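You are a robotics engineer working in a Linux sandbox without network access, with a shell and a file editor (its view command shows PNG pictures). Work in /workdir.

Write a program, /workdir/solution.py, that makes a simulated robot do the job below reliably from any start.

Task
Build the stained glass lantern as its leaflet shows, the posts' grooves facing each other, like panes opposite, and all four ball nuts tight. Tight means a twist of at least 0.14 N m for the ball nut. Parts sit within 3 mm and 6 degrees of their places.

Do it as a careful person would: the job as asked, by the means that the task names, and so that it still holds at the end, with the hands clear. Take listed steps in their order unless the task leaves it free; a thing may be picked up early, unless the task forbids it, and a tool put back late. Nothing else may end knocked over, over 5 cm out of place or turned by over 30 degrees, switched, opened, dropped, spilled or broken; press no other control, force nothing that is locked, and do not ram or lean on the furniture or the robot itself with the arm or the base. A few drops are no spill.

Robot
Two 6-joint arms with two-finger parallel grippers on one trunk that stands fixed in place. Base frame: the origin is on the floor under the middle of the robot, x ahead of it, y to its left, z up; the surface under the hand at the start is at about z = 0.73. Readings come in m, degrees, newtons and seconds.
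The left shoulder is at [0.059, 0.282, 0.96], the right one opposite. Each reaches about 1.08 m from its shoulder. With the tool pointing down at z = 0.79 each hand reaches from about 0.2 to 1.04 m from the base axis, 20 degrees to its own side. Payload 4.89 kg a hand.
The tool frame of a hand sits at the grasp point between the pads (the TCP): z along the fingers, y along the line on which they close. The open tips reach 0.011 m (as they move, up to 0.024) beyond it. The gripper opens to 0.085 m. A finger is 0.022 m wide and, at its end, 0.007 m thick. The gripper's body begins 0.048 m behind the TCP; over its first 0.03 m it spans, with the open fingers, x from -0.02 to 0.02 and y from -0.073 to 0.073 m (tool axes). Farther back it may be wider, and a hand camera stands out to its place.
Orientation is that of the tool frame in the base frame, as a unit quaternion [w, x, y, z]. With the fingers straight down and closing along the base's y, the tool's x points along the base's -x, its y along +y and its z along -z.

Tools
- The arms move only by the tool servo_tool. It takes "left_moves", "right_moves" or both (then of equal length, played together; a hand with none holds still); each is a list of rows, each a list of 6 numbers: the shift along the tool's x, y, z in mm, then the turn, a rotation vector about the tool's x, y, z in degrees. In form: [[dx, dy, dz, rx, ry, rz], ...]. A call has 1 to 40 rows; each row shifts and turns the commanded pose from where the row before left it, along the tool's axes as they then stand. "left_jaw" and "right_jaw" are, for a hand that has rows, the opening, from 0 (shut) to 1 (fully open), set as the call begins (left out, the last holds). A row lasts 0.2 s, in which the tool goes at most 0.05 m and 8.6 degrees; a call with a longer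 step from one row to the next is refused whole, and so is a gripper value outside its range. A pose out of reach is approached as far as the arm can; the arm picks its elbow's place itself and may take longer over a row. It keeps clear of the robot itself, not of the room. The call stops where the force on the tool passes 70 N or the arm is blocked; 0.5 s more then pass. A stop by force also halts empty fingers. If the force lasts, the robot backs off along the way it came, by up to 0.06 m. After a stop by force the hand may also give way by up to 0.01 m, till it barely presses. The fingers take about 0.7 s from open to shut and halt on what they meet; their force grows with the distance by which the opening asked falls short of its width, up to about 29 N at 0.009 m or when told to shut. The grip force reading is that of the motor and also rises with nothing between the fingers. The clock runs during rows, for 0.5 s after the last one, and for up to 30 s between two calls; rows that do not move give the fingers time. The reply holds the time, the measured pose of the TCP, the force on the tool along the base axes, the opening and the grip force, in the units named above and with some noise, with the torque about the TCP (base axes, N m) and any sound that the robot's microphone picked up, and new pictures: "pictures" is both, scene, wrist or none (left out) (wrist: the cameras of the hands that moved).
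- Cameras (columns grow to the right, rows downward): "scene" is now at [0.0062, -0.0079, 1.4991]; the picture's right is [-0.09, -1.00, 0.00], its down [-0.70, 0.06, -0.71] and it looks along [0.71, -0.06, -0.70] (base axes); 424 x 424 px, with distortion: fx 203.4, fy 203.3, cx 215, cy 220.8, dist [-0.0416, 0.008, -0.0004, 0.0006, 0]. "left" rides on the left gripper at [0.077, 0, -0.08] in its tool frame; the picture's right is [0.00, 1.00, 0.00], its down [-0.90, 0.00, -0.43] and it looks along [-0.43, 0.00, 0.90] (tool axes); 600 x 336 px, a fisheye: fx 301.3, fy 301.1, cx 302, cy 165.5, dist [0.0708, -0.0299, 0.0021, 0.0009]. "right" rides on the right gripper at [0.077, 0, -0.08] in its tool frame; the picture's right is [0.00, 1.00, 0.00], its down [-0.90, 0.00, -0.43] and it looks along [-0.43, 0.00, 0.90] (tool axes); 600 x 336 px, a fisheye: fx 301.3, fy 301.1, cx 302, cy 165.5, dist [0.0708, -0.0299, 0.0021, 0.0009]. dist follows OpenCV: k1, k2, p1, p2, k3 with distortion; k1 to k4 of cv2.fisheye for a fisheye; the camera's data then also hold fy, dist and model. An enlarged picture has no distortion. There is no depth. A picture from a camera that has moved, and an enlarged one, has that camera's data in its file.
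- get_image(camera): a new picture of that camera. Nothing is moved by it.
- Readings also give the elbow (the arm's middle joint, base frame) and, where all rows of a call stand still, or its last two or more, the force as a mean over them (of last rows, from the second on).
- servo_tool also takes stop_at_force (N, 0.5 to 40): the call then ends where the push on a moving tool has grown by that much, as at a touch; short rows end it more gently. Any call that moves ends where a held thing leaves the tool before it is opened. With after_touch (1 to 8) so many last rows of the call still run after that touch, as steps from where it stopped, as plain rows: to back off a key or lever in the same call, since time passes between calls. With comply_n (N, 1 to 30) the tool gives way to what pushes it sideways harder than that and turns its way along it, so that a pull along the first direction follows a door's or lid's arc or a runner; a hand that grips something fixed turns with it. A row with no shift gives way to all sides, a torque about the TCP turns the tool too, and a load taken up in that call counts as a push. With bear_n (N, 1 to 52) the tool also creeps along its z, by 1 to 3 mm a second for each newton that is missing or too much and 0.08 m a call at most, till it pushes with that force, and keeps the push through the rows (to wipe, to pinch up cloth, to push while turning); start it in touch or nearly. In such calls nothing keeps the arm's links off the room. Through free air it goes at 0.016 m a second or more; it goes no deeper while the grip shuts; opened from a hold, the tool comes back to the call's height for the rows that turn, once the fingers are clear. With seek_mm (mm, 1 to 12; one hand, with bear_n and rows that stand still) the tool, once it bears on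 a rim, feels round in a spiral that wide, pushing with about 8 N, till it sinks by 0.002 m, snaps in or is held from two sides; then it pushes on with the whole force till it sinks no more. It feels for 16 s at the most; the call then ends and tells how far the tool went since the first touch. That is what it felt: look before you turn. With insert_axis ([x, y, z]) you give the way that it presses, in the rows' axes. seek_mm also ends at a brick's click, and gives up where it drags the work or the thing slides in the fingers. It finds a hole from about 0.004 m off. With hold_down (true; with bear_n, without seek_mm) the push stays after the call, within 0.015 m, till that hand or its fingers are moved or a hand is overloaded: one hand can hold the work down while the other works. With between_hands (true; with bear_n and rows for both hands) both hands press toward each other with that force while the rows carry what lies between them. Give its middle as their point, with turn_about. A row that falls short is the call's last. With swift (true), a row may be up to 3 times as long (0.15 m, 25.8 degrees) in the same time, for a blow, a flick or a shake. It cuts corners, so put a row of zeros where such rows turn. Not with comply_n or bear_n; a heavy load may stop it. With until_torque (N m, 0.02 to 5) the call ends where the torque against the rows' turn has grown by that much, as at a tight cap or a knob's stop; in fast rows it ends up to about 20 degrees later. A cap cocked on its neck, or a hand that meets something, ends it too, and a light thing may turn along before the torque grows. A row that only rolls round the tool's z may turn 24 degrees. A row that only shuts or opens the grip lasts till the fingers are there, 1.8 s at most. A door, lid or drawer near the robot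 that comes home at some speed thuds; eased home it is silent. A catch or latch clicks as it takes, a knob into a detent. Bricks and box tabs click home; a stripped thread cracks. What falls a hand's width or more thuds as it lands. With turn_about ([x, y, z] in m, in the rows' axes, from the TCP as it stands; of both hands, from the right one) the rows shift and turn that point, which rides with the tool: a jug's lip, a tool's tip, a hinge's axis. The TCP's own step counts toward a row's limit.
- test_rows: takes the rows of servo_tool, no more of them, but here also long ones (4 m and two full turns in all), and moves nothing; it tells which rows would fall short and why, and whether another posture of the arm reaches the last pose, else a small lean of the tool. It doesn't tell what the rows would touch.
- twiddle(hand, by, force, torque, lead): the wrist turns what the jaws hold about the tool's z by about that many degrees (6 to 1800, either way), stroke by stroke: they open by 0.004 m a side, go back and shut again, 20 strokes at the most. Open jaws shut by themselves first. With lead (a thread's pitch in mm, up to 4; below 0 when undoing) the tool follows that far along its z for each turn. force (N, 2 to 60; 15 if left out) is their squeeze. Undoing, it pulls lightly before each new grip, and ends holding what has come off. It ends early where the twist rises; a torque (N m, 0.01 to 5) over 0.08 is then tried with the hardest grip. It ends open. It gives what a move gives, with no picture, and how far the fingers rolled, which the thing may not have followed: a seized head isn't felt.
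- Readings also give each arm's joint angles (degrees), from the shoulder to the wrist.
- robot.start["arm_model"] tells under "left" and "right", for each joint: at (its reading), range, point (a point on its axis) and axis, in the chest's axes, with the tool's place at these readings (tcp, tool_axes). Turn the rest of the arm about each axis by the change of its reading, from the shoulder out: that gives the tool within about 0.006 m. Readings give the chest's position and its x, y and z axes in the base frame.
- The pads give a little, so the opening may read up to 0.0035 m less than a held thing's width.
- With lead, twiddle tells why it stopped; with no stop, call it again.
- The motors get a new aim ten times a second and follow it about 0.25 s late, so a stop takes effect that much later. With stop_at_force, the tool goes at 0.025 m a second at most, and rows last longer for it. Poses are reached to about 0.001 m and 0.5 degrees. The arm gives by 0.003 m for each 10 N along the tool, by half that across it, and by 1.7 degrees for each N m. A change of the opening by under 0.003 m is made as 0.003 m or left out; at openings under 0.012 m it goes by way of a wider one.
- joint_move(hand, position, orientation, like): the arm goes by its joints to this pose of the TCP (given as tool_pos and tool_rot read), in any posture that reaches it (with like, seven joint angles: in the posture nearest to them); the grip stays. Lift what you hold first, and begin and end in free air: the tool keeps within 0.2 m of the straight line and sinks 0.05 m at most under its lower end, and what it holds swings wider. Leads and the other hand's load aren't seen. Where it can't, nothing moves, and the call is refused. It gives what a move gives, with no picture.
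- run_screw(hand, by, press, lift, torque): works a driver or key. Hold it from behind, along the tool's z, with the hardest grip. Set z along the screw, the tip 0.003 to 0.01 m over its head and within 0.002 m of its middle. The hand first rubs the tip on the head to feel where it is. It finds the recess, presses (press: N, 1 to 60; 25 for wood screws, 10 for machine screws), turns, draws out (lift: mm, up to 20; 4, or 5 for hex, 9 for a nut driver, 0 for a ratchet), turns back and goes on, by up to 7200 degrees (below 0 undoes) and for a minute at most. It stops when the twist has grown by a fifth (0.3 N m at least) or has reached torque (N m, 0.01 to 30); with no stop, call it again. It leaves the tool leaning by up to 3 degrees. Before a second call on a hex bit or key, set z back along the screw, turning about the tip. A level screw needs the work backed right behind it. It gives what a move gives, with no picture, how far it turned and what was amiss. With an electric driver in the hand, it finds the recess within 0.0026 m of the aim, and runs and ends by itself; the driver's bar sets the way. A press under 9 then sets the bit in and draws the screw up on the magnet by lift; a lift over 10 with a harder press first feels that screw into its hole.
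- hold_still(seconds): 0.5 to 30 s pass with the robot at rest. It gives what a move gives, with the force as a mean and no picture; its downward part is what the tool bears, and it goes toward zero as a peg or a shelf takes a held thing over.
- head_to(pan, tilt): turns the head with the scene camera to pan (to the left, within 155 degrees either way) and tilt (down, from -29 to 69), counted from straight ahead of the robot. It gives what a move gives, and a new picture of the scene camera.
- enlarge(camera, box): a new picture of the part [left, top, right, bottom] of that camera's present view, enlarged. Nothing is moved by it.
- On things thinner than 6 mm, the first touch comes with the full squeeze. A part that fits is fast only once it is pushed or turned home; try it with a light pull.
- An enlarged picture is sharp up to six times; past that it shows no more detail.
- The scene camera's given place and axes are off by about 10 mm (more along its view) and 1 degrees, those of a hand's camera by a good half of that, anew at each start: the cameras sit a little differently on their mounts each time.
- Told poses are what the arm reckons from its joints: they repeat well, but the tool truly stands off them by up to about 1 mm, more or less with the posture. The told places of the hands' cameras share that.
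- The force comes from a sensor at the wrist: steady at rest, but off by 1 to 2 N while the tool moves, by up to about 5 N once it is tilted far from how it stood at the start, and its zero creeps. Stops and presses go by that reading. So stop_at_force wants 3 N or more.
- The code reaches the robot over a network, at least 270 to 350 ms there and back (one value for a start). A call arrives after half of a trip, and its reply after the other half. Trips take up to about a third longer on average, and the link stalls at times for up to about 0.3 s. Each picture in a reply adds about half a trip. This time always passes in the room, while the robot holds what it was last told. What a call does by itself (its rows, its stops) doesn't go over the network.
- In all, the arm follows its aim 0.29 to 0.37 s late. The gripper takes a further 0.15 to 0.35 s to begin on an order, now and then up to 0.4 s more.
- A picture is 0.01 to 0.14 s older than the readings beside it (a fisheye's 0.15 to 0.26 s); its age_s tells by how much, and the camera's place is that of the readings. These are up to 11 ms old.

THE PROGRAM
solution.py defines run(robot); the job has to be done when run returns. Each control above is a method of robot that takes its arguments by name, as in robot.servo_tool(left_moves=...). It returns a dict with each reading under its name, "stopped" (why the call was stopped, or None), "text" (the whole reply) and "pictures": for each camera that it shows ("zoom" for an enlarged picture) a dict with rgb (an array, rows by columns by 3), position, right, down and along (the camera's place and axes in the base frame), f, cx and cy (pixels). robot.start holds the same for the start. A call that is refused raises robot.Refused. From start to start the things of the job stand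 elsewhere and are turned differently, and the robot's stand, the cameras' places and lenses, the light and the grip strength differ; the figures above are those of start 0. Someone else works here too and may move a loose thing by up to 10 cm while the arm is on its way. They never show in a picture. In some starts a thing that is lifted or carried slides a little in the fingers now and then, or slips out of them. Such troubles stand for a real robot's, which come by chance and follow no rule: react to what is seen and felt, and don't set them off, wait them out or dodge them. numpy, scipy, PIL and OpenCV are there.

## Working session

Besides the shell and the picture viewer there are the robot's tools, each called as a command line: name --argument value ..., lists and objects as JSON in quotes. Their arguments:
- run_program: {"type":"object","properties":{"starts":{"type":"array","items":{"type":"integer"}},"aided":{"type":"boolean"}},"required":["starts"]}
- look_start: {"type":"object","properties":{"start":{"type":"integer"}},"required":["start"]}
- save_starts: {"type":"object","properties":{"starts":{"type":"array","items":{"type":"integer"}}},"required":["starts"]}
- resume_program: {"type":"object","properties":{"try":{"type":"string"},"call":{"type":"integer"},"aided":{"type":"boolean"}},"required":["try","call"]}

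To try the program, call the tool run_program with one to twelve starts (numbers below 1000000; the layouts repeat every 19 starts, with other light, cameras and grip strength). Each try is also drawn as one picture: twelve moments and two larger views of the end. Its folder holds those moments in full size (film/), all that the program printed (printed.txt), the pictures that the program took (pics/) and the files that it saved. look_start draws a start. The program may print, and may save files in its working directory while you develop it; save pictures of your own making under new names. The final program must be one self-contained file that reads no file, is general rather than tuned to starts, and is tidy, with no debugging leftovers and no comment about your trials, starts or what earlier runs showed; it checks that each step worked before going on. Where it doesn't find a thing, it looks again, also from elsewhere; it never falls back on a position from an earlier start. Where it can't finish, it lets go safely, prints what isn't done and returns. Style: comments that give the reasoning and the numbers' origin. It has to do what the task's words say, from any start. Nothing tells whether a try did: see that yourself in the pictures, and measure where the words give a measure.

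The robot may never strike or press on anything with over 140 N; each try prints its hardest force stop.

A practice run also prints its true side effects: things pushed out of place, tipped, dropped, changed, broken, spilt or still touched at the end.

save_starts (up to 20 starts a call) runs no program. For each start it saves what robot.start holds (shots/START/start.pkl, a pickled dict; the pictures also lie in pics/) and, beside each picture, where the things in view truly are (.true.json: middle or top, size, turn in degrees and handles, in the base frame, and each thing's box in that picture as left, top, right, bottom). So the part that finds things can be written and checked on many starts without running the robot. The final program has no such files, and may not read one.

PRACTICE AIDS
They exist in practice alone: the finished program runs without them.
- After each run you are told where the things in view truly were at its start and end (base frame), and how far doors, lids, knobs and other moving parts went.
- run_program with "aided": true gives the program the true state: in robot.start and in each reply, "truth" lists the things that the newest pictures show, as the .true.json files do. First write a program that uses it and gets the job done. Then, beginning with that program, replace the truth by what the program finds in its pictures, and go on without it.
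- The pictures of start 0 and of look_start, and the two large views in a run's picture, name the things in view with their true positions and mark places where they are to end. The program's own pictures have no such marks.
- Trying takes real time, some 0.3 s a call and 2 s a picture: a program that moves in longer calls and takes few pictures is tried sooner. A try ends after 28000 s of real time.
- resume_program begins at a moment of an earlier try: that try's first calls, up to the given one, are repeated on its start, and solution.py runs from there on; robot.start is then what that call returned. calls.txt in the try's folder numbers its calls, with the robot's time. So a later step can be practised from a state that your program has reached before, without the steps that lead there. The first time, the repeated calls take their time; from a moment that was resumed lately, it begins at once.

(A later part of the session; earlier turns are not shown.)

```bash
cd /workdir; sed -n '/##### nut 1/,$p' runs/018_start35/log.txt | grep -v -e '^ lantern' -e '^ follow' -e '^ short' -e '^==' | cut -c1-165 | sed -n '14,48p'; echo; sed -n '/##### nut 2/,$p' runs/018_start33/log.txt | grep -v -e '^ follow' -e '^ short' -e '^==' | cut -c1-165 | head -30
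```

```text
 sink #555 to 4.0 [-0.07 -0.58  9.49] [-0.06  0.06 -0.03] F [0.7 0.1 1.7] T [20. 70. 10.] open 20.0 STOP
 held nut 1 q 0.15 [ 0.6  -0.03 -0.58] [-0.17  0.45 -0.  ] open 20.0
 held nut 1 q 0.15 [ 0.63 -0.13 -0.6 ] [-0.12  0.43 -0.01] open 20.0
 aim #562 [-0.6   0.47 16.87] [-0.06  0.08  0.01] F [-0.2 -0.2  0.3] T [ 50. -30.  10.] open 20.0 
 sink #571 to 4.0 [1.42 0.41 6.25] [-0.06  0.08  0.01] F [ 2.6  0.1 -0.5] T [ 40. -20.  10.] open 20.0 STOP
 sink #575 to 4.0 [-0.61 -0.12  9.67] [-0.06  0.08  0.11] F [ 0.8 -0.1  1.1] T [60. 60. 10.] open 20.0 STOP
 sink #582 to 4.0 [ 0.65 -0.53  9.36] [-0.06  0.08  0.11] F [ 0.  -0.3  0.9] T [ 80. -20.  20.] open 20.0 STOP
 held nut 1 q 0.16 [ 0.5  -0.01 -0.48] [-0.17  0.51  0.01] open 20.0
 held nut 1 q 0.14 [ 0.66 -0.06 -0.62] [-0.11  0.35 -0.02] open 19.5
 aim #589 [-0.   -0.5  17.76] [-0.06  0.11  0.07] F [ 0.5 -0.1 -0.1] T [20. 70. 20.] open 19.5 
 sink #600 to 4.0 [-0.33  1.05  9.47] [-0.06  0.11  0.07] F [0.8 0.4 0.7] T [ 0. 70. 10.] open 19.5 STOP
 sink #603 to 4.0 [-0.97 -1.6   9.57] [-0.06  0.11  0.07] F [ 0.9 -0.4  1.1] T [100. 120.  20.] open 19.5 STOP
 sink #615 to 4.0 [1.88 0.36 5.05] [-0.06  0.11  0.18] F [ 0.8 -0.1 -1.8] T [-10. -50.  20.] open 19.5 STOP
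 roll -27.322205891096086
 twiddle 2.0 151 ['fingers rolled: 1080.0', 'strokes: 7']
 twiddle 0.3 151 ['fingers rolled: 900.0', 'strokes: 6']
 twiddle 0.2 2 ['fingers rolled: 201.0', 'strokes: 4', 'stopped: the twist at the wrist rose to the torque asked for']
 sits nut 1 q 0.67 [ 0.33 -0.63  1.35] [ 0.64 -0.32 -0.22]
##### nut 2
measure nut 2 [696.28 -88.6  739.06] yaw 11.35 tilt 88.24 q 0.80 moved [-1.72  5.4   4.06] 0.2s
 close_on #631 nut 2 tool [699.7 -99.4 757. ] yaw -80.30 tilt 157.56 held [-0.01  0.    0.38] F [1.  0.1 3. ] T [-80. -10.  40.] open 20.0 
 held nut 2 q 0.65 [ 0.11 -0.05 -0.1 ] [-0.04 -0.38 -0.15] open 20.0
 lower #638 [670.2  -16.38 737.78] yaw -159.78 tilt 7.83 tool [675.82 -31.74 752.29] yaw 109.73 tilt 121.38
measure nut 2 [672.95 -20.62 729.74] yaw -6.35 tilt 3.14 q 0.84 moved [ 3.12 -5.26 -0.68] 0.2s
 close_on #651 nut 2 tool [671.5 -21.  755.7] yaw -136.13 tilt 177.08 held [-0.5   0.    0.02] F [1.3 0.3 1. ] T [-10. 220.  20.] open 19.5 
 held nut 2 q 0.41 [-0.29  0.    0.84] [-0.02 -0.37 -0.01] open 19.5
 held nut 2 q 0.28 [3.24 0.29 7.72] [-0.    3.06  0.05] open 19.2
 held nut 2 q 0.32 [2.88 0.11 7.65] [-0.03  2.97  0.06] open 19.2
 aim #660 [-0.15  0.59 16.81] [-0.29 -0.2  -0.11] F [ 0.3 -0.5  0. ] T [90. 30. 10.] open 19.2 
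 sink #671 to 4.0 [-0.14 -0.22 10.01] [0.06 0.11 0.25] F [ 0.3 -0.2  1. ] T [50. 30. 10.] open 19.2 STOP
 sink #683 to 4.0 [-0.36  1.16  9.81] [0.06 0.11 0.25] F [ 0.4 -0.8  0.8] T [130.  40. -10.] open 19.2 STOP
 sink #693 to 4.0 [ 0.01 -0.81  9.81] [0.06 0.11 0.14] F [ 1.2 -0.2  0.7] T [ 50. 150.  10.] open 19.2 STOP
 held nut 2 q 0.38 [3.23 0.48 7.54] [-0.01  3.2   0.05] open 19.2
 held nut 2 q 0.30 [ 0.71 -0.07  6.27] [ 0.01 -0.57 -0.06] open 19.2
 aim #700 [ 0.67 -0.53 17.47] [-0.11 -0.13 -0.23] F [0.1 1.1 0.8] T [-130.   10.   10.] open 19.2 

##### nut 2
measure nut 2 [ 463.73 -418.01  740.55] yaw 18.92 tilt 94.10 q 0.84 moved [-2.27  7.99  5.55] 0.2s
 close_on #555 nut 2 tool [ 461.9 -430.2  760.6] yaw -67.43 tilt 154.14 held [0.34 0.   0.3 ] F [ 0.5  0.8 -0.1] T [-90.  70.  40.] open 20.0 
 held nut 2 q 0.69 [-0.14 -0.66  0.18] [-0.01  0.05 -0.02] open 20.0
 lower #563 [334.49 -41.38 737.92] yaw -179.87 tilt 7.83 tool [345.13 -57.95 751.28] yaw 119.96 tilt 115.82
measure nut 2 [332.02 -42.85 730.97] yaw -3.40 tilt 4.80 q 0.91 moved [-1.96 -2.42  0.02] 0.2s
 close_on #577 nut 2 tool [329.8 -42.7 757.1] yaw -153.64 tilt 175.10 held [-0.42  0.    0.36] F [-1.1  1.  -0.2] T [-130. -150.  -20.] open 20.0 
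 held nut 2 q 0.36 [-0.6  -0.18  0.64] [-0.07  0.19 -0.02] open 20.0
 lantern q 0.85 [ 0.94  0.13 -0.85] [ 0.01 -0.11  0.09]
 held nut 2 q 0.50 [ 0.41 -0.15 -0.43] [-0.06 -0.6   0.04] open 20.0
 held nut 2 q 0.50 [ 0.2  -0.04 -0.1 ] [ 0.02  0.04 -0.02] open 20.0
 lantern q 0.87 [0.03 0.27 0.07] [ 0.   -0.08 -0.05]
 aim #586 [-0.23 -0.36 16.68] [0.02 0.14 0.15] F [-0.2  0.8 -0.9] T [-130.  -30.  -10.] open 20.0 
 sink #597 to 4.0 [-0.65 -0.3   7.18] [-0.07  0.07  0.15] F [-2.1  0.4  0.1] T [   0. -110.  -10.] open 19.6 STOP
 sink #609 to 4.0 [-0.38 -1.54 11.59] [-0.07  0.07  0.15] F [-5.1 -3.8 -2.9] T [-140.  -60.  -20.] open 19.2 STOP
 sink #620 to 4.0 [ 1.08 -2.9  12.4 ] [-0.05 -0.18  0.15] F [-4.1 -2.4 -4.3] T [-140.  -60.   10.] open 19.2 STOP
 held nut 2 q 0.51 [1.68 0.01 0.52] [0.12 0.29 0.01] open 19.2
 held nut 2 q 0.40 [-0.68  1.59  0.01] [ 0.02 -0.08 -0.  ] open 19.2
 lantern q 0.62 [ 2.51 -1.63  3.74] [-0.16 -0.02  2.14]
 aim #627 [-4.9   1.32 13.09] [ 0.15  0.22 -1.99] F [-5.2 -5.6  0.3] T [-240.  110.  -20.] open 19.2 
 sink #634 to 4.0 [-0.28 -1.37 13.6 ] [-0.21  0.14 -0.04] F [-4.7 -3.6 -2.7] T [-190.  -90.  -20.] open 19.2 STOP
 sink #640 to 4.0 [-0.43 -1.95 15.09] [-0.22 -0.27 -0.16] F [-3.3 -2.6 -5.8] T [-150.  -50.  -10.] open 19.2 STOP
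 sink #652 to 4.0 [ 0.45 -1.83 15.81] [ 0.05  0.16 -0.16] F [-4.  -2.8 -4.4] T [-130.  -90.    0.] open 19.2 STOP
 held nut 2 q 0.53 [-1.77 -1.9   5.46] [ 0.09  0.   -0.05] open 19.2
 held nut 2 q 0.51 [0.09 0.47 0.29] [ 0.01 -0.12 -0.02] open 19.2
 lantern q 0.53 [ 2.09 -2.59  1.89] [-0.01  0.    2.53]
 aim #659 [-6.55  2.06 13.32] [-0.12  0.05 -2.62] F [-3.4 -3.  -5.5] T [-140.  -20.  -10.] open 19.2 
 sink #666 to 4.0 [-0.13 -1.12 17.13] [0.09 0.17 0.36] F [-3.5 -3.4 -5.1] T [-120.  -50.  -10.] open 13.3 STOP
 sink #672 to 4.0 [ 0.31 -3.96 18.14] [-0.37  0.04 -0.22] F [-2.5 -3.2 -3.2] T [-150.  140.    0.] open 13.3 STOP
 sink #683 to 4.0 [ 1.14  0.19 20.33] [-0.35 -0.22  0.13] F [-4.7 -5.5 -2.8] T [-240.  -20.  -10.] open 13.3 STOP
```

```bash
cd /workdir && ls && wc -l src/*.py && ls dev && cat dev/hook.py dev/t6.py dev/build.sh
```

```text
dev
pics
runs
shots
solution.py
src
start0
view
  154 src/a_geom.py
   91 src/b_parts.py
  145 src/c_vision.py
  110 src/d_arm.py
  210 src/e_hand.py
  159 src/f_survey.py
  303 src/g_kinds.py
  212 src/h_scene.py
  153 src/i_handling.py
  321 src/j_job.py
 1858 total
_res.py
build.sh
d1.py
d2.py
ed.py
fit0.py
grip.py
hook.py
lg.sh
lib0.py
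load.py
m1.py
meas1.py
meas2.py
meas3.py
meas4.py
meas5.py
mont.py
p1.py
p2.py
p3.py
q1.py
q2.py
res.sh
room.py
showlog.py
st.py
t1.py
t2.py
t3.py
t4.py
t5.py
t6.py
truth.py
v1.py
v2.py
v3.py
v4.py
v5.py
v6.py
v7.py


# ================================================================ development only
import pickle, os, time as _time, sys
np.set_printoptions(precision=2, suppress=True, linewidth=170)
_N = [0]; _LOG = []
def log(*a):
    with open('log.txt', 'a') as f: print(*a, file=f)
def overlay(pic, shape):
    im = (255 * (pic.rgb[..., ::-1] / 255.) ** 0.75).astype(np.uint8).copy()
    uv = edge_points(pic, (shape + pic.cover()).placed(inv(pic.camera)), 5)[3]
    for u, v in uv: cv2.circle(im, (int(round(u * 8)), int(round(v * 8))), 6, (255, 0, 255), -1, cv2.LINE_AA, 3)
    return im
def show(tag, pictures, shape):
    os.makedirs('ov', exist_ok=True)
    for p in pictures:
        cv2.imwrite('ov/%03d_%s.jpg' % (_N[0], tag.replace(' ', '')), overlay(p, shape), [cv2.IMWRITE_JPEG_QUALITY, 88]); _N[0] += 1
def pp(T): return '%s yaw %.2f tilt %.2f' % (at(T), yaw_of(T), tilt_of(T))
class HandStub:
    def __init__(s, h): s.mount, s.wood, s.side, s.table = h.mount, h.wood, h.side, h.table
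def _getstate(p):
    d = dict(p.__dict__); d.pop('logs'); d['rgb'] = cv2.imencode('.jpg', p.rgb, [cv2.IMWRITE_JPEG_QUALITY, 98, cv2.IMWRITE_JPEG_SAMPLING_FACTOR, cv2.IMWRITE_JPEG_SAMPLING_FACTOR_444])[1]; d['hand'] = HandStub(p.hand); return d
def _setstate(p, d):
    p.plain = False; p.__dict__.update(d); p.rgb = cv2.imdecode(p.rgb, 1); p.logs = np.log(cv2.GaussianBlur(p.rgb.astype(np.float32), (0, 0), 0.8) + 25)
def freeze(o):
    """plain data, so that it can be loaded outside of this module"""
    if isinstance(o, Picture): d = _getstate(o); d['hand'] = d['hand'].__dict__; d['own'] = o.own.__dict__; return ('Picture', d)
    if isinstance(o, Shape): return ('Shape', o.__dict__)
    if isinstance(o, Part): return ('Part', {k: v for k, v in o.__dict__.items() if k != 'kind'})
    if isinstance(o, (list, tuple)): return ('list', [freeze(x) for x in o])
    return ('raw', o)
def thaw(t):
    k, d = t
    if k == 'Picture':
        p = Picture.__new__(Picture); h = HandStub.__new__(HandStub); h.__dict__.update(d['hand']); _setstate(p, dict(d, hand=h, own=Shape(**d['own']) if 'own' in d else finger_cover(d['opening']))); return p
    if k == 'Shape': return Shape(**d)
    if k == 'Part': p = Part(d['type'], d['name']); p.__dict__.update(d); return p
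    return [thaw(x) for x in d] if k == 'list' else d
def dump(tag, *things):
    os.makedirs('data', exist_ok=True); _LOG.append(tag)
    pickle.dump(freeze(things), open('data/%03d_%s.pkl' % (len(_LOG), tag.replace(' ', '')), 'wb'))
def _wrap_measure(name):
    f = globals()[name]
    def g(part, pictures, others):
        dump('m_' + part.name, part, pictures, others); t = _time.time()
        T, q = f(part, pictures, others)
        log('measure', part.name, pp(T), 'q %.2f' % q, 'moved', at(T) - at(part.pose), '%.1fs' % (_time.time() - t)); show(part.name, pictures, part.kind.shape.placed(T))
        return T, q
    globals()[name] = g
def install():
    for n in ('measure_small', 'measure_post', 'measure_pane'): _wrap_measure(n)
    f0 = fit
    def g(pictures, scene, spread, reaches, start=None, spacing=5):
        x, q = f0(pictures, scene, spread, reaches, start, spacing)
        if len(spread) >= 12: log('calib', x, q); dump('calib', pictures, _B[0].base.pose)
        return x, q
    globals()['fit'] = g
    sp0 = Bench.spot
    def spot(self, part, view):
        r = sp0(self, part, view)
        if part.astray:
            log(' spot', part.name, r and pp(part.pose)); dump('spot_' + part.name, part, view.pictures, view.xs, view.ys, view.free)
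            os.makedirs('ov', exist_ok=True)
            for p, fr in zip(view.pictures, view.free):
                im = overlay(p, part.kind.shape.placed(part.pose)) if r else p.rgb[..., ::-1].copy(); im[fr == 0] //= 2
                cv2.imwrite('ov/%03d_spot.jpg' % _N[0], im); _N[0] += 1
        return r
    Bench.spot = spot
    s0 = Bench.scan
    def scan(self, *a):
        P = s0(self, *a); dump('scan', P); return P
    Bench.scan = scan
    i0 = Bench.__init__
    def init(self, robot): i0(self, robot); _B.append(self)
    Bench.__init__ = init
_B = []
def F(h): return 'F %s T %s open %.1f %s' % (h.force, h.torque * 1000, h.opening, h.stopped or '')
def install2():
    f0 = follow
    def g(part, picture, guess, spread, axes=None, others=None):
        T, q = f0(part, picture, guess, spread, axes, others)
        if axes is None:
            log(' follow', part.name, 'q %.2f' % q, at(T) - at(guess), rotvec(T @ inv(guess))); show('f_' + part.name, [picture], part.kind.shape.placed(T))
            dump('f_' + part.name, part, picture, guess, others)
        return T, q
    globals()['follow'] = g
    m0 = measure_held
    def mh(part, picture):
        dump('h_' + part.name, part, picture)
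        H, q = m0(part, picture)
        log(' held', part.name, 'q %.2f' % q, at(H) - at(part.held), rotvec(H @ inv(part.held)), 'open %.1f' % picture.hand.opening); show('h_' + part.name, [picture], part.kind.shape.placed(picture.tool @ H))
        return H, q
    globals()['measure_held'] = mh
    p0 = fit_pose
    def fp(pictures, shape, guess, *a, **k):
        T, q = p0(pictures, shape, guess, *a, **k)
        if _B and guess is _B[0].base.pose:
            log(' lantern', 'q %.2f' % q, at(T) - at(guess), rotvec(T @ inv(guess))); show('lantern', pictures, shape.placed(T)); dump('lantern', pictures, shape, guess)
        return T, q
    globals()['fit_pose'] = fp
    def trace(cls, name, fmt):
        f = getattr(cls, name)
        def g(self, *a, **k):
            try: r = f(self, *a, **k)
            except Trouble as t: log('!!', name, t); raise
            log(' ' + name, '#%d' % _C[0], fmt(self, r, *a)); return r
        setattr(cls, name, g)
    def off(b, h, p, s): D = inv(b.base.pose @ s) @ h.pose @ p.held; return '%s %s %s' % (at(D), rotvec(D), F(h))
    trace(Builder, 'sink', lambda b, r, h, p, s, z, *a: ('to %.1f ' % z + off(b, h, p, s)).split('stopped')[0] + ('' if r else 'STOP'))
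    trace(Builder, 'aim', lambda b, r, h, p, s: off(b, h, p, s))
    trace(Handler, 'close_on', lambda b, r, h, p, G: '%s tool %s held %s %s' % (p.name, pp(h.pose), at(p.held) - at(inv(G.pose)), F(h)))
    trace(Handler, 'lower', lambda b, r, h, p, T: '%s tool %s' % (pp(p.pose), pp(T)))
_C = [0]
class Counted:
    def __init__(s, r): s.r = r; s.start = r.start; s.Refused = r.Refused
    def __getattr__(s, n):
        f = getattr(s.r, n)
        def g(**k): _C[0] += 1; return f(**k)
        return g
def save_state(b, tag):
    os.makedirs('state', exist_ok=True)
    st = dict(calls=_C[0], things=b.room.things, active=b.active.side, parts=[freeze(p) for p in b.parts], pictures=freeze(b.overview.pictures),
              hands={h.side: {k: getattr(h, k) for k in ('mount', 'wood', 'table', 'slips', 'parked', 'lens')} for h in (b.left, b.right)})
    pickle.dump(st, open('state/%s.pkl' % tag.replace(' ', ''), 'wb')); log('== state', tag, 'call', _C[0])
def load_state(cls, robot, path):
    st = pickle.load(open(path, 'rb')); s0 = pickle.load(open('/workdir/shots/%d/start.pkl' % (int(path.split('_start')[1].split('/')[0]) % 19), 'rb'))
    now = robot.start; robot.start = dict(s0, **{k: v for k, v in now.items() if k != 'pictures'}); b = cls(robot); _C[0] = st['calls']
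    b.room.things, b.room.lists, b.active = st['things'], {}, getattr(b, st['active'])
    for p, f in zip(b.parts, st['parts']): p.__dict__.update(f[1])
    for h in (b.left, b.right): h.__dict__.update(st['hands'][h.side])
    P = thaw(st['pictures'])
    for p in P: p.hand = getattr(b, p.hand.side)
    b.overview = Overview(P)
    return b
def finish(b):
    try:
        if b.dish.seat is None: b.draw_near()
        for parts in ([b.dish],[b.light],b.posts,b.panes,[b.frame],b.nuts,[b.roof]): b.build_in([p for p in parts if p.seat is None])
        print('done')
    except Trouble as t: log('END',t); print(t)
    b.empty_hand(); b.active.park()
def run(robot):
    install(); install2(); b=Builder(Counted(robot)); b.survey(); save_state(b,'survey'); finish(b)
#!/bin/bash
# usage: build.sh [extra files]  -> solution.py
cd /workdir; cat src/[a-y]_*.py "$@" > solution.py
```

```bash
cd /workdir && cat src/j_job.py
```

```text
# ---------------------------------------------------------------- building the lantern

TIGHT = 0.2             # N m: the 0.14 that the task asks for, and a margin for the sensor


def turns(seat, step):
    return [seat @ spin(Z, yaw) for yaw in range(0, 360, step)]


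def corner(k, z):
    """The k-th rod, turned so that +x and +y point to its two neighbours."""
    return spin(Z, 90 * k) @ shift(-ROD_AT, -ROD_AT, z)


# For each kind: its seats in the frame of the base; how far over its seat it meets what guides it; and the
# step by which to feel for the mouth of those guides, which is about the play that it has in them.
Fitting = namedtuple('Fitting', 'seats entry feel')
FITTINGS = {
    'dish': Fitting(turns(shift(z=PLATE), 15), RING, 0.6),
    'light': Fitting(turns(shift(z=PLATE + 2.2), 15), 9.1, 1.0),
    'post': Fitting([corner(k, PLATE) for k in range(4)], ROD_TOP - PLATE, 1.5),
    'pane': Fitting([T for k in range(4) for T in turns(spin(Z, 90 * k) @ shift(0, -ROD_AT, PLATE), 180)], POST_H, 0.9),
    'frame': Fitting(turns(shift(z=FRAME_Z), 90), ROD_TOP - FRAME_Z, 1.0),
    'nut': Fitting([T for k in range(4) for T in turns(corner(k, NUT_Z), 20)], ROD_TOP - NUT_Z, 0.9),
    'roof': Fitting(turns(shift(z=NUT_Z - ROOF_PLUG), 90), ROOF_PLUG, 1.0),
}


def release_height(part, width):
    """How far over its seat a part is let go, where the fingers cannot follow it all the way down."""
    return 2.5 if part.type == 'light' else 28 if part.type == 'pane' and width > PANE_T else 0


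def hover(part, seat):
    """The height over its seat at which a part is clear of the rods and nuts."""
    return (NUT_Z + 25 if part.type == 'roof' else ROD_TOP) - seat[2, 3] + 14


class Builder(Handler):

    def seats(self, part):
        """The seats that are still free for a part. A pane goes opposite its like, and beside the others."""
        built = [p for p in self.parts if p.type == part.type and p.seat is not None]
        seats = [T for T in FITTINGS[part.type].seats if all(norm(at(T) - at(p.seat)) > 20 for p in built)]
        if part.type == 'pane' and built:
            # Tulip panes are mostly yellow and red, diamond panes white and blue.
            tulips = sorted(self.panes, key=lambda p: np.nanmean(p.colours[..., 1]))[2:]
            like = (part in tulips) == (built[0] in tulips)
            seats = [T for T in seats if (abs(T[:3, 0] @ built[0].seat[:3, 0]) > 0.5) == like]
        return seats

    def seat_room(self, hand, part, seat, grasp):
        """The gap round the hand on the way from over the rods down to a seat."""
        T = self.base.pose @ seat @ grasp.pose
        gap = hand.clearance(shift(z=hover(part, seat)) @ T, grasp.width, (part.name,), EMPTY)
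        return gap if gap < 0 else min(gap, self.fingers_room(hand, part, shift(z=release_height(part, grasp.width)) @ T, grasp))

    def fits(self, hand, part, grasp):
        return any(self.seat_room(hand, part, seat, grasp) > 1.5 for seat in self.seats(part))

    def choose_seat(self, hand, part):
        grasp = part.grasp()
        scored = []
        for seat in self.seats(part):
            gap, T = self.seat_room(hand, part, seat, grasp), self.base.pose @ seat @ grasp.pose
            if gap > 0.5:
                beside = hand.clearance(shift(z=15) @ T, part.kind.wide(part.width), (), EMPTY)
                scored.append((hand.effort(T) / 25 - min(gap, 4) - 0.3 * min(beside, 14), len(scored), seat))
        if not scored:
            raise Trouble(f'the {part.name} cannot be brought to its place as it is held')
        return min(scored)[2]

    def fetch(self, hand, part):
        """Gets a part into the hand in a way that lets it be built in; from an awkward place by way of a free one."""
        for _ in range(5):
            far = [0 if part.pose is None else norm((at(part.pose) - h.arm.foot)[:2]) for h in (hand, hand.other)]
            if far[0] > max(far[1], 880):
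                self.fetch_for(hand, part)
            self.locate(self.use(hand), part)
            grasps = part.kind.grasps if tilt_of(part.pose) < 45 else []
            if part.type == 'pane' and tilt_of(part.pose) > 5:
                # With the camera on the side of the pane's top, both its foot and the lantern stay in view.
                grasps = [g for g in leaning_grasps(part) if g.pose[2, 3] > PANE_H - 25 and g.pose[2, 0] > -0.2]
            grasp = self.choose_grasp(hand, part, [g for g in grasps if self.fits(hand, part, g)])
            if grasp:
                return self.take(hand, part, grasp)
            if not self.bring_out(hand, part):
                self.fetch_for(hand, part)
        raise Trouble(f'the {part.name} does not come to lie well')

    def fetch_for(self, hand, part):
        """Has the other hand bring a part to where this one can take it."""
        self.locate(self.use(hand.other), part)
        if not self.bring_out(hand.other, part):
            raise Trouble(f'neither hand can get at the {part.name}')

    def see_lantern(self, hand):
        """Measures the lantern from where the hand is; says whether it is about where it was."""
        picture = hand.picture_of(self.base.outline(), 1.15)
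        T, quality = fit_pose([picture], self.lantern(), self.base.pose, (2, 2, 1, 0.15, 0.15, 1), (24, 12, 6, 3),
                              others=self.around(self.base))
        if quality > 0.5:
            self.lay(self.base, T)
        return quality > 0.5

    def over(self, part, seat, height):
        """The tool pose that puts the held part at a height over its seat."""
        return self.base.pose @ shift(z=height) @ seat @ inv(part.held)

    def height(self, hand, part, seat):
        return (inv(self.base.pose @ seat) @ hand.pose @ part.held)[2, 3]

    def line_up(self, hand, part):
        """Brings the held part over a free seat, and returns that."""
        for _ in range(3):
            seat = self.choose_seat(hand, part)
            hand.travel(self.over(part, seat, hover(part, seat)), rest=3)
            if self.see_lantern(hand):
                return seat
            self.locate(hand, self.base)
        raise Trouble('the lantern is not where it was seen')

    def aim(self, hand, part, seat):
        """Lowers the held part to just over the mouth of its guides. Part and lantern are measured
        from the same pose of the hand, so what the arm and the camera's mount are off by cancels out."""
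        self.check_held(hand, part)
        if self.seat_room(hand, part, seat, part.grasp()) < 0:
            raise Trouble(f'the {part.name} has slid too far in the fingers')
        poses = between(hand.pose, self.over(part, seat, hover(part, seat)), 10, 4)
        if hand.play(poses + between(poses[-1], self.over(part, seat, FITTINGS[part.type].entry + 7), 8, 4)):
            raise Trouble(f'the {part.name} met something over the lantern')
        hand.rest()
        if part.width != PANE_T:        # so near its groove, a pane's end does not stand out
            self.check_held(hand, part)
        self.see_lantern(hand)

    def withdraw(self, hand, part, seat):
        """Draws the part straight up out of its guides, with less force than would lift the lantern."""
        way = hover(part, seat) - self.height(hand, part, seat)
        hand.move(self.base.pose[:3, 2] * max(way, 0), 4, rest=2, stop_at_force=8)

    def sink(self, hand, part, seat, height, step, force=TOUCH):
        """Lowers the part to a height over its seat; says whether it got there without a push.
        The tool strays by half a degree, so every 20 mm the part's foot is set back on its line and its lean
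        is taken out. The line yields to a push from the side by what the arm gives, 0.15 mm a newton."""
        up, line, calm = self.base.pose[:3, 2], at(hand.pose @ part.held), hand.force
        for _ in range(10):
            way, foot = self.height(hand, part, seat) - height, at(hand.pose @ part.held)
            if way < 0.7:
                break
            push = (hand.force - calm) * [1, 1, 0]
            line = line + 0.15 * push * (norm(push) > 1.2)
            aside = np.cross(up, np.cross(line + 0.15 * push - foot, up))
            lean = rotvec(self.over(part, seat, 0) @ inv(hand.pose))
            goal = pose(foot + 0.7 * aside - min(way, 20) * up, rot(0.7 * lean * (norm(lean) > 0.25))) @ shift(*-foot) @ hand.pose
            if hand.line(goal, step, rest=1, stop_at_force=force) or norm(hand.force - calm) > force + 1:
                return False
        return True

    def enter(self, hand, part, seat):
        """Feels for the mouth of the guides, on widening rings round the place that the pictures gave.
        The arm stops a third of a second late, so it is slow wherever the part may meet an edge."""
        _, entry, feel = FITTINGS[part.type]
        end, rim = release_height(part, part.width), entry - 1
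        for n in range(19):
            aside = shift(*rot(Z * 137.5 * n) @ X * feel * ((n > 0) + (n > 6)))
            hand.settle(aside @ self.over(part, seat, max(rim, entry) + 2.5), at(part.held), 0.25)
            if self.sink(hand, part, seat, max(entry - 6, end or -3), 0.5):
                return
            height = self.height(hand, part, seat)
            if height < rim - np.clip(entry / 3 - 0.2, 0.7, 3) - (n > 0):
                return
            rim = max(rim, height)
            hand.move((0, 0, 2), 2)
            if n % 3 == 2:          # the bumps may have turned it in the fingers
                self.withdraw(hand, part, seat)
                self.aim(hand, part, seat)
        raise Trouble(f'the {part.name} does not go in')

    def push_home(self, hand, part, seat):
        """Pushes harder where the part binds, but not while it pushes sideways: 6 N up there tip the lantern."""
        end, calm = release_height(part, part.width), hand.force
        for force in (6, 9, 13, 17):
            if self.sink(hand, part, seat, end + 5, 2.5, force):
                self.sink(hand, part, seat, end or -4, 0.5)
            if self.height(hand, part, seat) < end + 3:
                return
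            if norm((hand.force - calm)[:2]) > 4:
                break
        raise Trouble(f'the {part.name} sticks on its way down')

    def screw_down(self, hand, part, seat):
        """Turns a nut till the wrist feels it tight. The thread is an M6, with a lead of 1 mm."""
        log(' roll', hand.arm.joints(hand.pose)[5])
        for _ in range(6):
            hand.read(self.robot.twiddle(hand=hand.side, by=1080, force=15, torque=TIGHT, lead=1.0))
            log(' twiddle', '%.1f %d' % (self.height(hand, part, seat), hand.arm.joints(hand.pose)[5]), [l for l in hand.text.split('\n') if not l.startswith(('left_', 'right_', 'chest', 'head', 'time'))])
            if 'torque asked for' in (hand.stopped or ''):
                return

    def sits(self, hand, part, seat):
        """Whether the pictures show the part in this seat: first from where the hand is, then from two sides."""
        for attempt in range(3):
            if attempt:
                hand.look(apply(self.base.pose @ seat, part.kind.middle), 260, hand.yaw() + 90, 12, hand.opening)
            if not self.see_lantern(hand):
                continue
            T = self.base.pose @ seat
            found, quality = follow(part, hand.picture_of(part.outline(T, 8)), T, (0.7, 0.7, 1.5, 1, 1, 1.5),
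                                    others=self.lantern().placed(self.base.pose))
            log(' sits', part.name, 'q %.2f' % quality, at(inv(T) @ found), rotvec(inv(T) @ found))
            if quality > 0.5 and norm((at(found) - at(T)) * [1, 1, 0.6]) < 3 and tilt_of(inv(T) @ found) < 4:
                return True
        return False

    def insert(self, hand, part):
        """Puts the held part into a seat, and lets go."""
        seat = self.line_up(hand, part)
        try:
            self.aim(hand, part, seat)
            self.enter(hand, part, seat)
            if part.type == 'nut':
                self.screw_down(hand, part, seat)
            elif FITTINGS[part.type].entry > 10:
                self.push_home(hand, part, seat)
        except Lost:                # it may well have fallen into its seat
            if part.type == 'nut':
                raise
        except Trouble:
            self.withdraw(hand, part, seat)
            raise
        self.let_go(hand, part)
        hand.move((0, 0, 45), 8, rest=2)
        if not self.sits(hand, part, seat):
            self.lay(part, self.base.pose @ seat)
            raise Trouble(f'the {part.name} is not seen in its seat')
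        part.seat = seat
        self.lay(part, self.base.pose @ seat)

    def empty_hand(self):
        """Sets down whatever is still held."""
        hand = self.active
        for part in [p for p in self.parts if p.held is not None]:
            try:
                if hand.opening > max(part.width - 5.5, 2):
                    return self.set_down(hand, part)
            except Lost:
                pass
            self.let_go(hand, part)
            hand.move((0, 0, 45))
            part.astray = part.lost = True

    def attempt(self, part):
        """One try at building a part in."""
        self.empty_hand()
        for pane in self.panes if part.type == 'pane' else ():
            if pane.colours is None:
                self.locate(self.use(self.left), pane)
        hands = (self.left, self.right) if part.type in ('post', 'pane') else (self.right, self.left)
        for hand in hands:
            if any(self.fits(hand, part, grasp) for grasp in part.kind.grasps):
                self.fetch(hand, part)
                return self.insert(hand, part)
        raise Trouble(f'neither hand has room at the place of the {part.name}')

    def build_in(self, parts):
        """Builds in like parts. One that has failed twice waits for the others, which may be in its way."""
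        failures = {part: 0 for part in parts}
        while failures:
            part = min(failures, key=lambda p: failures[p] // 2)
            if failures[part] == 7:
                raise Trouble(f'the {part.name} could not be built in')
            try:
                log('#####', part.name)
                self.attempt(part)
                del failures[part]
                save_state(self, part.name)
            except Trouble as trouble:
                print(f'{part.name}: {trouble}')
                log('TROUBLE', part.name, trouble, pp(self.active.pose))
                failures[part] += 1

    # ---- the base

    def in_reach(self, T):
        """Whether the lantern can be built with its base at T: the left hand, on whose side the panes stand, reaches
        all their seats, one hand or the other each rod, and a hand's camera can swing round each nut."""
        def reaches(hand, part, seat):
            return any(hand.arm.allowed(hand.arm.joints(T @ shift(z=hover(part, seat)) @ seat @ grasp.pose), 6)
                       for grasp in part.kind.grasps)
        swing = np.array([(*apply(corner(k, NUT_Z + 117) @ spin(Z, yaw), 85 * X), 25) for k in range(4) for yaw in range(0, 360, 30)])
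        return (all(reaches(self.left, self.panes[0], seat) for seat in FITTINGS['pane'].seats)
                and all(any(reaches(h, self.posts[0], seat) for h in (self.left, self.right)) for seat in FITTINGS['post'].seats)
                and self.room.gaps(moved_balls(T, swing)).min() > 5)

    def draw_near(self):
        """Slides the base toward the robot, if its far rods are out of reach: as little as will do, on a free way."""
        base = self.base
        for _ in range(4):
            if self.in_reach(base.pose):
                return
            hand = self.use(min((self.left, self.right), key=lambda h: norm(at(base.pose) - h.arm.foot)))
            self.locate(hand, base)

            def gap(way):
                return self.room.gaps(moved_balls(shift(*way) @ base.pose, base.kind.balls), ('table', base.name)).min()
            ways = [rot(Z * angle) @ X * -far for far in range(10, 150, 5) for angle in sorted(range(-70, 71, 10), key=abs)]
            way = next((w for w in ways if self.in_reach(shift(*w - 8 * unit(w)) @ base.pose)
                        and all(gap(w * k) > min(gap(w * 0) - 1, 15) for k in (0.25, 0.5, 0.75, 1))), None)
            grasp = self.choose_grasp(hand, base, base.kind.grasps)
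            if way is None or grasp is None:
                break
            self.close_on(hand, base, grasp)
            hand.move(way, 3, rest=2, stop_at_force=20)
            log(' slid', way, F(hand))
            self.let_go(hand, base)
            self.lay(base, base.pose)
            hand.move((0, 0, 45), 8)
            self.locate(hand, base)
        raise Trouble('the base cannot be brought within reach')
```

```bash
cd /workdir && cat src/i_handling.py
```

```text
# ---------------------------------------------------------------- taking parts and setting them down

TOUCH = 4.0             # N: a push that the wrist sensor tells from its own 1 to 2 N of error
EMPTY = np.zeros((0, 4))


class Handler(Bench):

    def fingers_room(self, hand, part, T, grasp):
        """The gap round a hand that shuts on a part at the tool pose T, or opens and leaves it.
        It is taken a little way back, as the finger tips are meant to come close to what lies under them."""
        gaps = [hand.clearance(T @ shift(z=-min(grasp.spare, 4)), grasp.width, (part.name,), EMPTY)]
        for back in (min(grasp.spare, 4), 20, 45):
            if gaps[-1] > 0:
                gaps.append(hand.clearance(T @ shift(z=-back), part.kind.wide(grasp.width), (part.name,), EMPTY))
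        return min(gaps)

    def choose_grasp(self, hand, part, grasps):
        """The best of these grasps, or None. Room of up to 4 mm counts most, then a short way."""
        scored = []
        for grasp in grasps:
            T, wide = part.pose @ grasp.pose, part.kind.wide(grasp.width)
            gap = self.fingers_room(hand, part, T, grasp)
            if gap > 1.5 and hand.clearance(shift(z=40) @ T, grasp.width, (part.name,)) > 1.5:
                beside = hand.clearance(T, wide, (part.name, 'table', 'tray', 'rack'))
                tried = sum(norm(at(T) - at(M)) < 12 and abs(T[:3, 1] @ M[:3, 1]) > 0.992 for M in part.missed)
                scored.append((grasp.cost + 12 * tried - 2 * min(gap, 4) - 0.3 * min(beside, 12) + hand.effort(T) / 25,
                               len(scored), grasp))
        for _, _, grasp in sorted(scored)[:8]:
            if hand.route(part.pose @ grasp.pose @ shift(z=-45), part.kind.wide(grasp.width)):
                return grasp
        return None

    def close_on(self, hand, part, grasp):
        """Goes to a part, sees that it is still there, and shuts the fingers on it."""
        wide = part.kind.wide(grasp.width)
        hand.travel(part.pose @ grasp.pose @ shift(z=-45), wide, 3)
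        picture = hand.picture_of(part.outline(margin=6))
        T, quality = follow(part, picture, part.pose, (1, 1, 0.3, 0.3, 0.3, 0.7), others=self.around(part))
        if quality < 0.4:
            raise Trouble(f'the {part.name} is no longer where it was')
        goal = T @ grasp.pose
        hand.line(goal @ shift(z=-24), 10, rest=2, stop_at_force=8)
        if not hand.stopped:
            hand.settle(goal @ shift(z=-24), (0, 0, 20), 0.4, 5)
            hand.line(hand.pose @ shift(z=(inv(hand.pose) @ goal)[2, 3]), 1.5, rest=2, stop_at_force=TOUCH)
        short = (inv(hand.pose) @ goal)[2, 3]
        log(' short', '%.1f' % short, grasp[1:], hand.stopped is not None)
        part.missed.append(goal)
        if hand.stopped and short > grasp.spare:
            hand.line(hand.pose @ shift(z=short - 45), 10)
            raise Trouble(f'the fingers met something at the {part.name}')
        if hand.stopped or short > 0.8:
            hand.line(hand.pose @ shift(z=-0.7 if hand.stopped else short - 0.3), rest=1)
        hand.rest(opening=0)
        # The pads give, so the opening reads up to 3.5 mm short.
        if not -4.5 < hand.opening - grasp.width < 2.5:
            hand.rest(opening=wide)
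            hand.line(hand.pose @ shift(z=-45), 15)
            raise Trouble(f'the fingers missed the {part.name}')
        miss = at(inv(hand.pose) @ goal)
        part.held = part.taken = shift(miss[0], 0, miss[2]) @ inv(grasp.pose)
        part.width, part.missed = grasp.width, []

    def take(self, hand, part, grasp):
        self.close_on(hand, part, grasp)
        self.room.remove(part.name)
        hand.carry(part)
        hand.move((0, 0, 40), 5, rest=2)
        for _ in range(4):          # from within the lantern it has to come straight up all the way
            if self.room.gaps(moved_balls(hand.pose, hand.load)).min() < 1:
                hand.move((0, 0, 30), 5, rest=2)
        self.check_held(hand, part)

    def check_held(self, hand, part):
        """Measures how the part sits in the fingers now. A poor picture changes nothing."""
        if hand.opening < max(part.width - 5.5, 2):
            raise Lost('the fingers are empty')
        hand.carry()
        held, quality = measure_held(part, hand.picture_of(part.outline(hand.pose @ part.held, 6)))
        part.held = held if quality > 0.35 else part.held
        hand.carry(part)

    def let_go(self, hand, part):
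        part.pose, part.held = hand.pose @ part.held, None
        hand.carry()
        hand.rest(opening=part.kind.wide(part.width))

    def free_spots(self, hand, radius):
        """Places on the bare table that both hands reach with ease; roomy ones near this hand first."""
        view = self.overview
        bare = cv2.medianBlur((view.layer('bare', 0)[0] > 0.5).astype(np.uint8), 7)
        room = cv2.distanceTransform(bare, cv2.DIST_L2, 5)[::12, ::12].ravel() * view.step
        spots = np.c_[view.grid[::12, ::12].reshape(-1, 2), np.full(len(room), hand.table)]
        room = np.minimum(room + 15, self.room.gaps(np.c_[spots + 8 * Z, np.zeros(len(room))], ('table',))) - radius
        open_air = self.room.gaps(np.c_[spots + 200 * Z, np.zeros(len(room))], ('table',))
        reach = np.array([np.linalg.norm((spots - h.arm.foot)[:, :2], axis=1) for h in (hand, hand.other)])
        cost = (np.linalg.norm(spots - at(hand.pose), axis=1) / 10 - np.minimum(room, 60) - np.minimum(open_air, 250) / 2
                + np.maximum(reach[1] - 740, 0) / 4)
        apart = np.min([np.linalg.norm((spots - at(h.parking))[:, :2], axis=1) for h in (hand, hand.other)], axis=0)
        return [spots[k] for k in np.argsort(cost + np.maximum(280 - apart, 0)) if room[k] > 25 and 340 < reach[0, k] < 740]

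    def set_down(self, hand, part):
        """Sets the held part on a free place of the table, upright if the grasp lets it.
        If there is none, or if it is a pane out of its slot, it goes back to where it was taken."""
        grasp = part.grasp()
        for tilt, landing in landings(part.kind, grasp) if part.width != PANE_T else ():
            landing = shift(*-apply(landing, part.kind.middle) * [1, 1, 0]) @ landing
            for spot in self.free_spots(hand, np.linalg.norm(part.outline(landing)[:, :2], axis=1).max())[:60:3]:
                poses = [flat(spot, yaw) @ landing @ grasp.pose for yaw in range(0, 360, 20)]
                poses = [T for T in poses if self.fingers_room(hand, part, T, grasp) > 3
                         and hand.clearance(shift(z=25) @ T) > 15 and hand.arm.allowed(hand.arm.joints(T), 8)]
                for T in sorted(poses, key=hand.effort)[:3]:
                    if hand.route(shift(z=25) @ T):
                        self.lower(hand, part, T)
                        return self.note_landing(hand, part, tilt)
        home = part.pose
        self.lower(hand, part, home @ grasp.pose)
        self.lay(part, home)

    def lower(self, hand, part, T):
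        """Takes the held part to the tool pose T, the last millimetres by feel, and lets go."""
        hand.travel(shift(z=25) @ T)
        if not hand.move((0, 0, -20), 3, stop_at_force=TOUCH):
            hand.move((0, 0, -8), 0.5, stop_at_force=3)
        self.let_go(hand, part)
        hand.line(hand.pose @ shift(z=-45), 10)

    def note_landing(self, hand, part, tilt):
        if tilt <= part.kind.rocks:
            upright = rot(unit(np.cross(part.pose[:3, 2], Z)) * tilt_of(part.pose)) @ part.pose[:3, :3]
            part.pose = pose((*apply(part.pose, part.kind.middle)[:2], hand.table), upright)
        part.astray = True
        self.lay(part, part.pose)

    def bring_out(self, hand, part):
        """Takes a part in any way that it can be taken and sets it down in the open; says whether it could."""
        for _ in range(1 + (part.type == 'post' and tilt_of(part.pose) > 45)):
            grasps = []
            for grasp in leaning_grasps(part):
                tilt, T = next(landings(part.kind, grasp), (None, None))
                if tilt is not None and (part.type != 'pane' or grasp.width > PANE_T):
                    cost = tilt / 7 + 15 * (tilt > part.kind.rocks) + max(135 - tilt_of(T @ grasp.pose), 0) / 10
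                    grasps.append(grasp._replace(cost=grasp.cost + cost))
            grasp = self.choose_grasp(hand, part, grasps)
            if grasp:
                self.take(hand, part, grasp)
                self.set_down(hand, part)
                return True
            if part.type == 'post':         # its two ends are alike
                part.pose = part.pose @ shift(z=POST_H) @ spin(unit((1, 1, 0)), 180)
        return False
```

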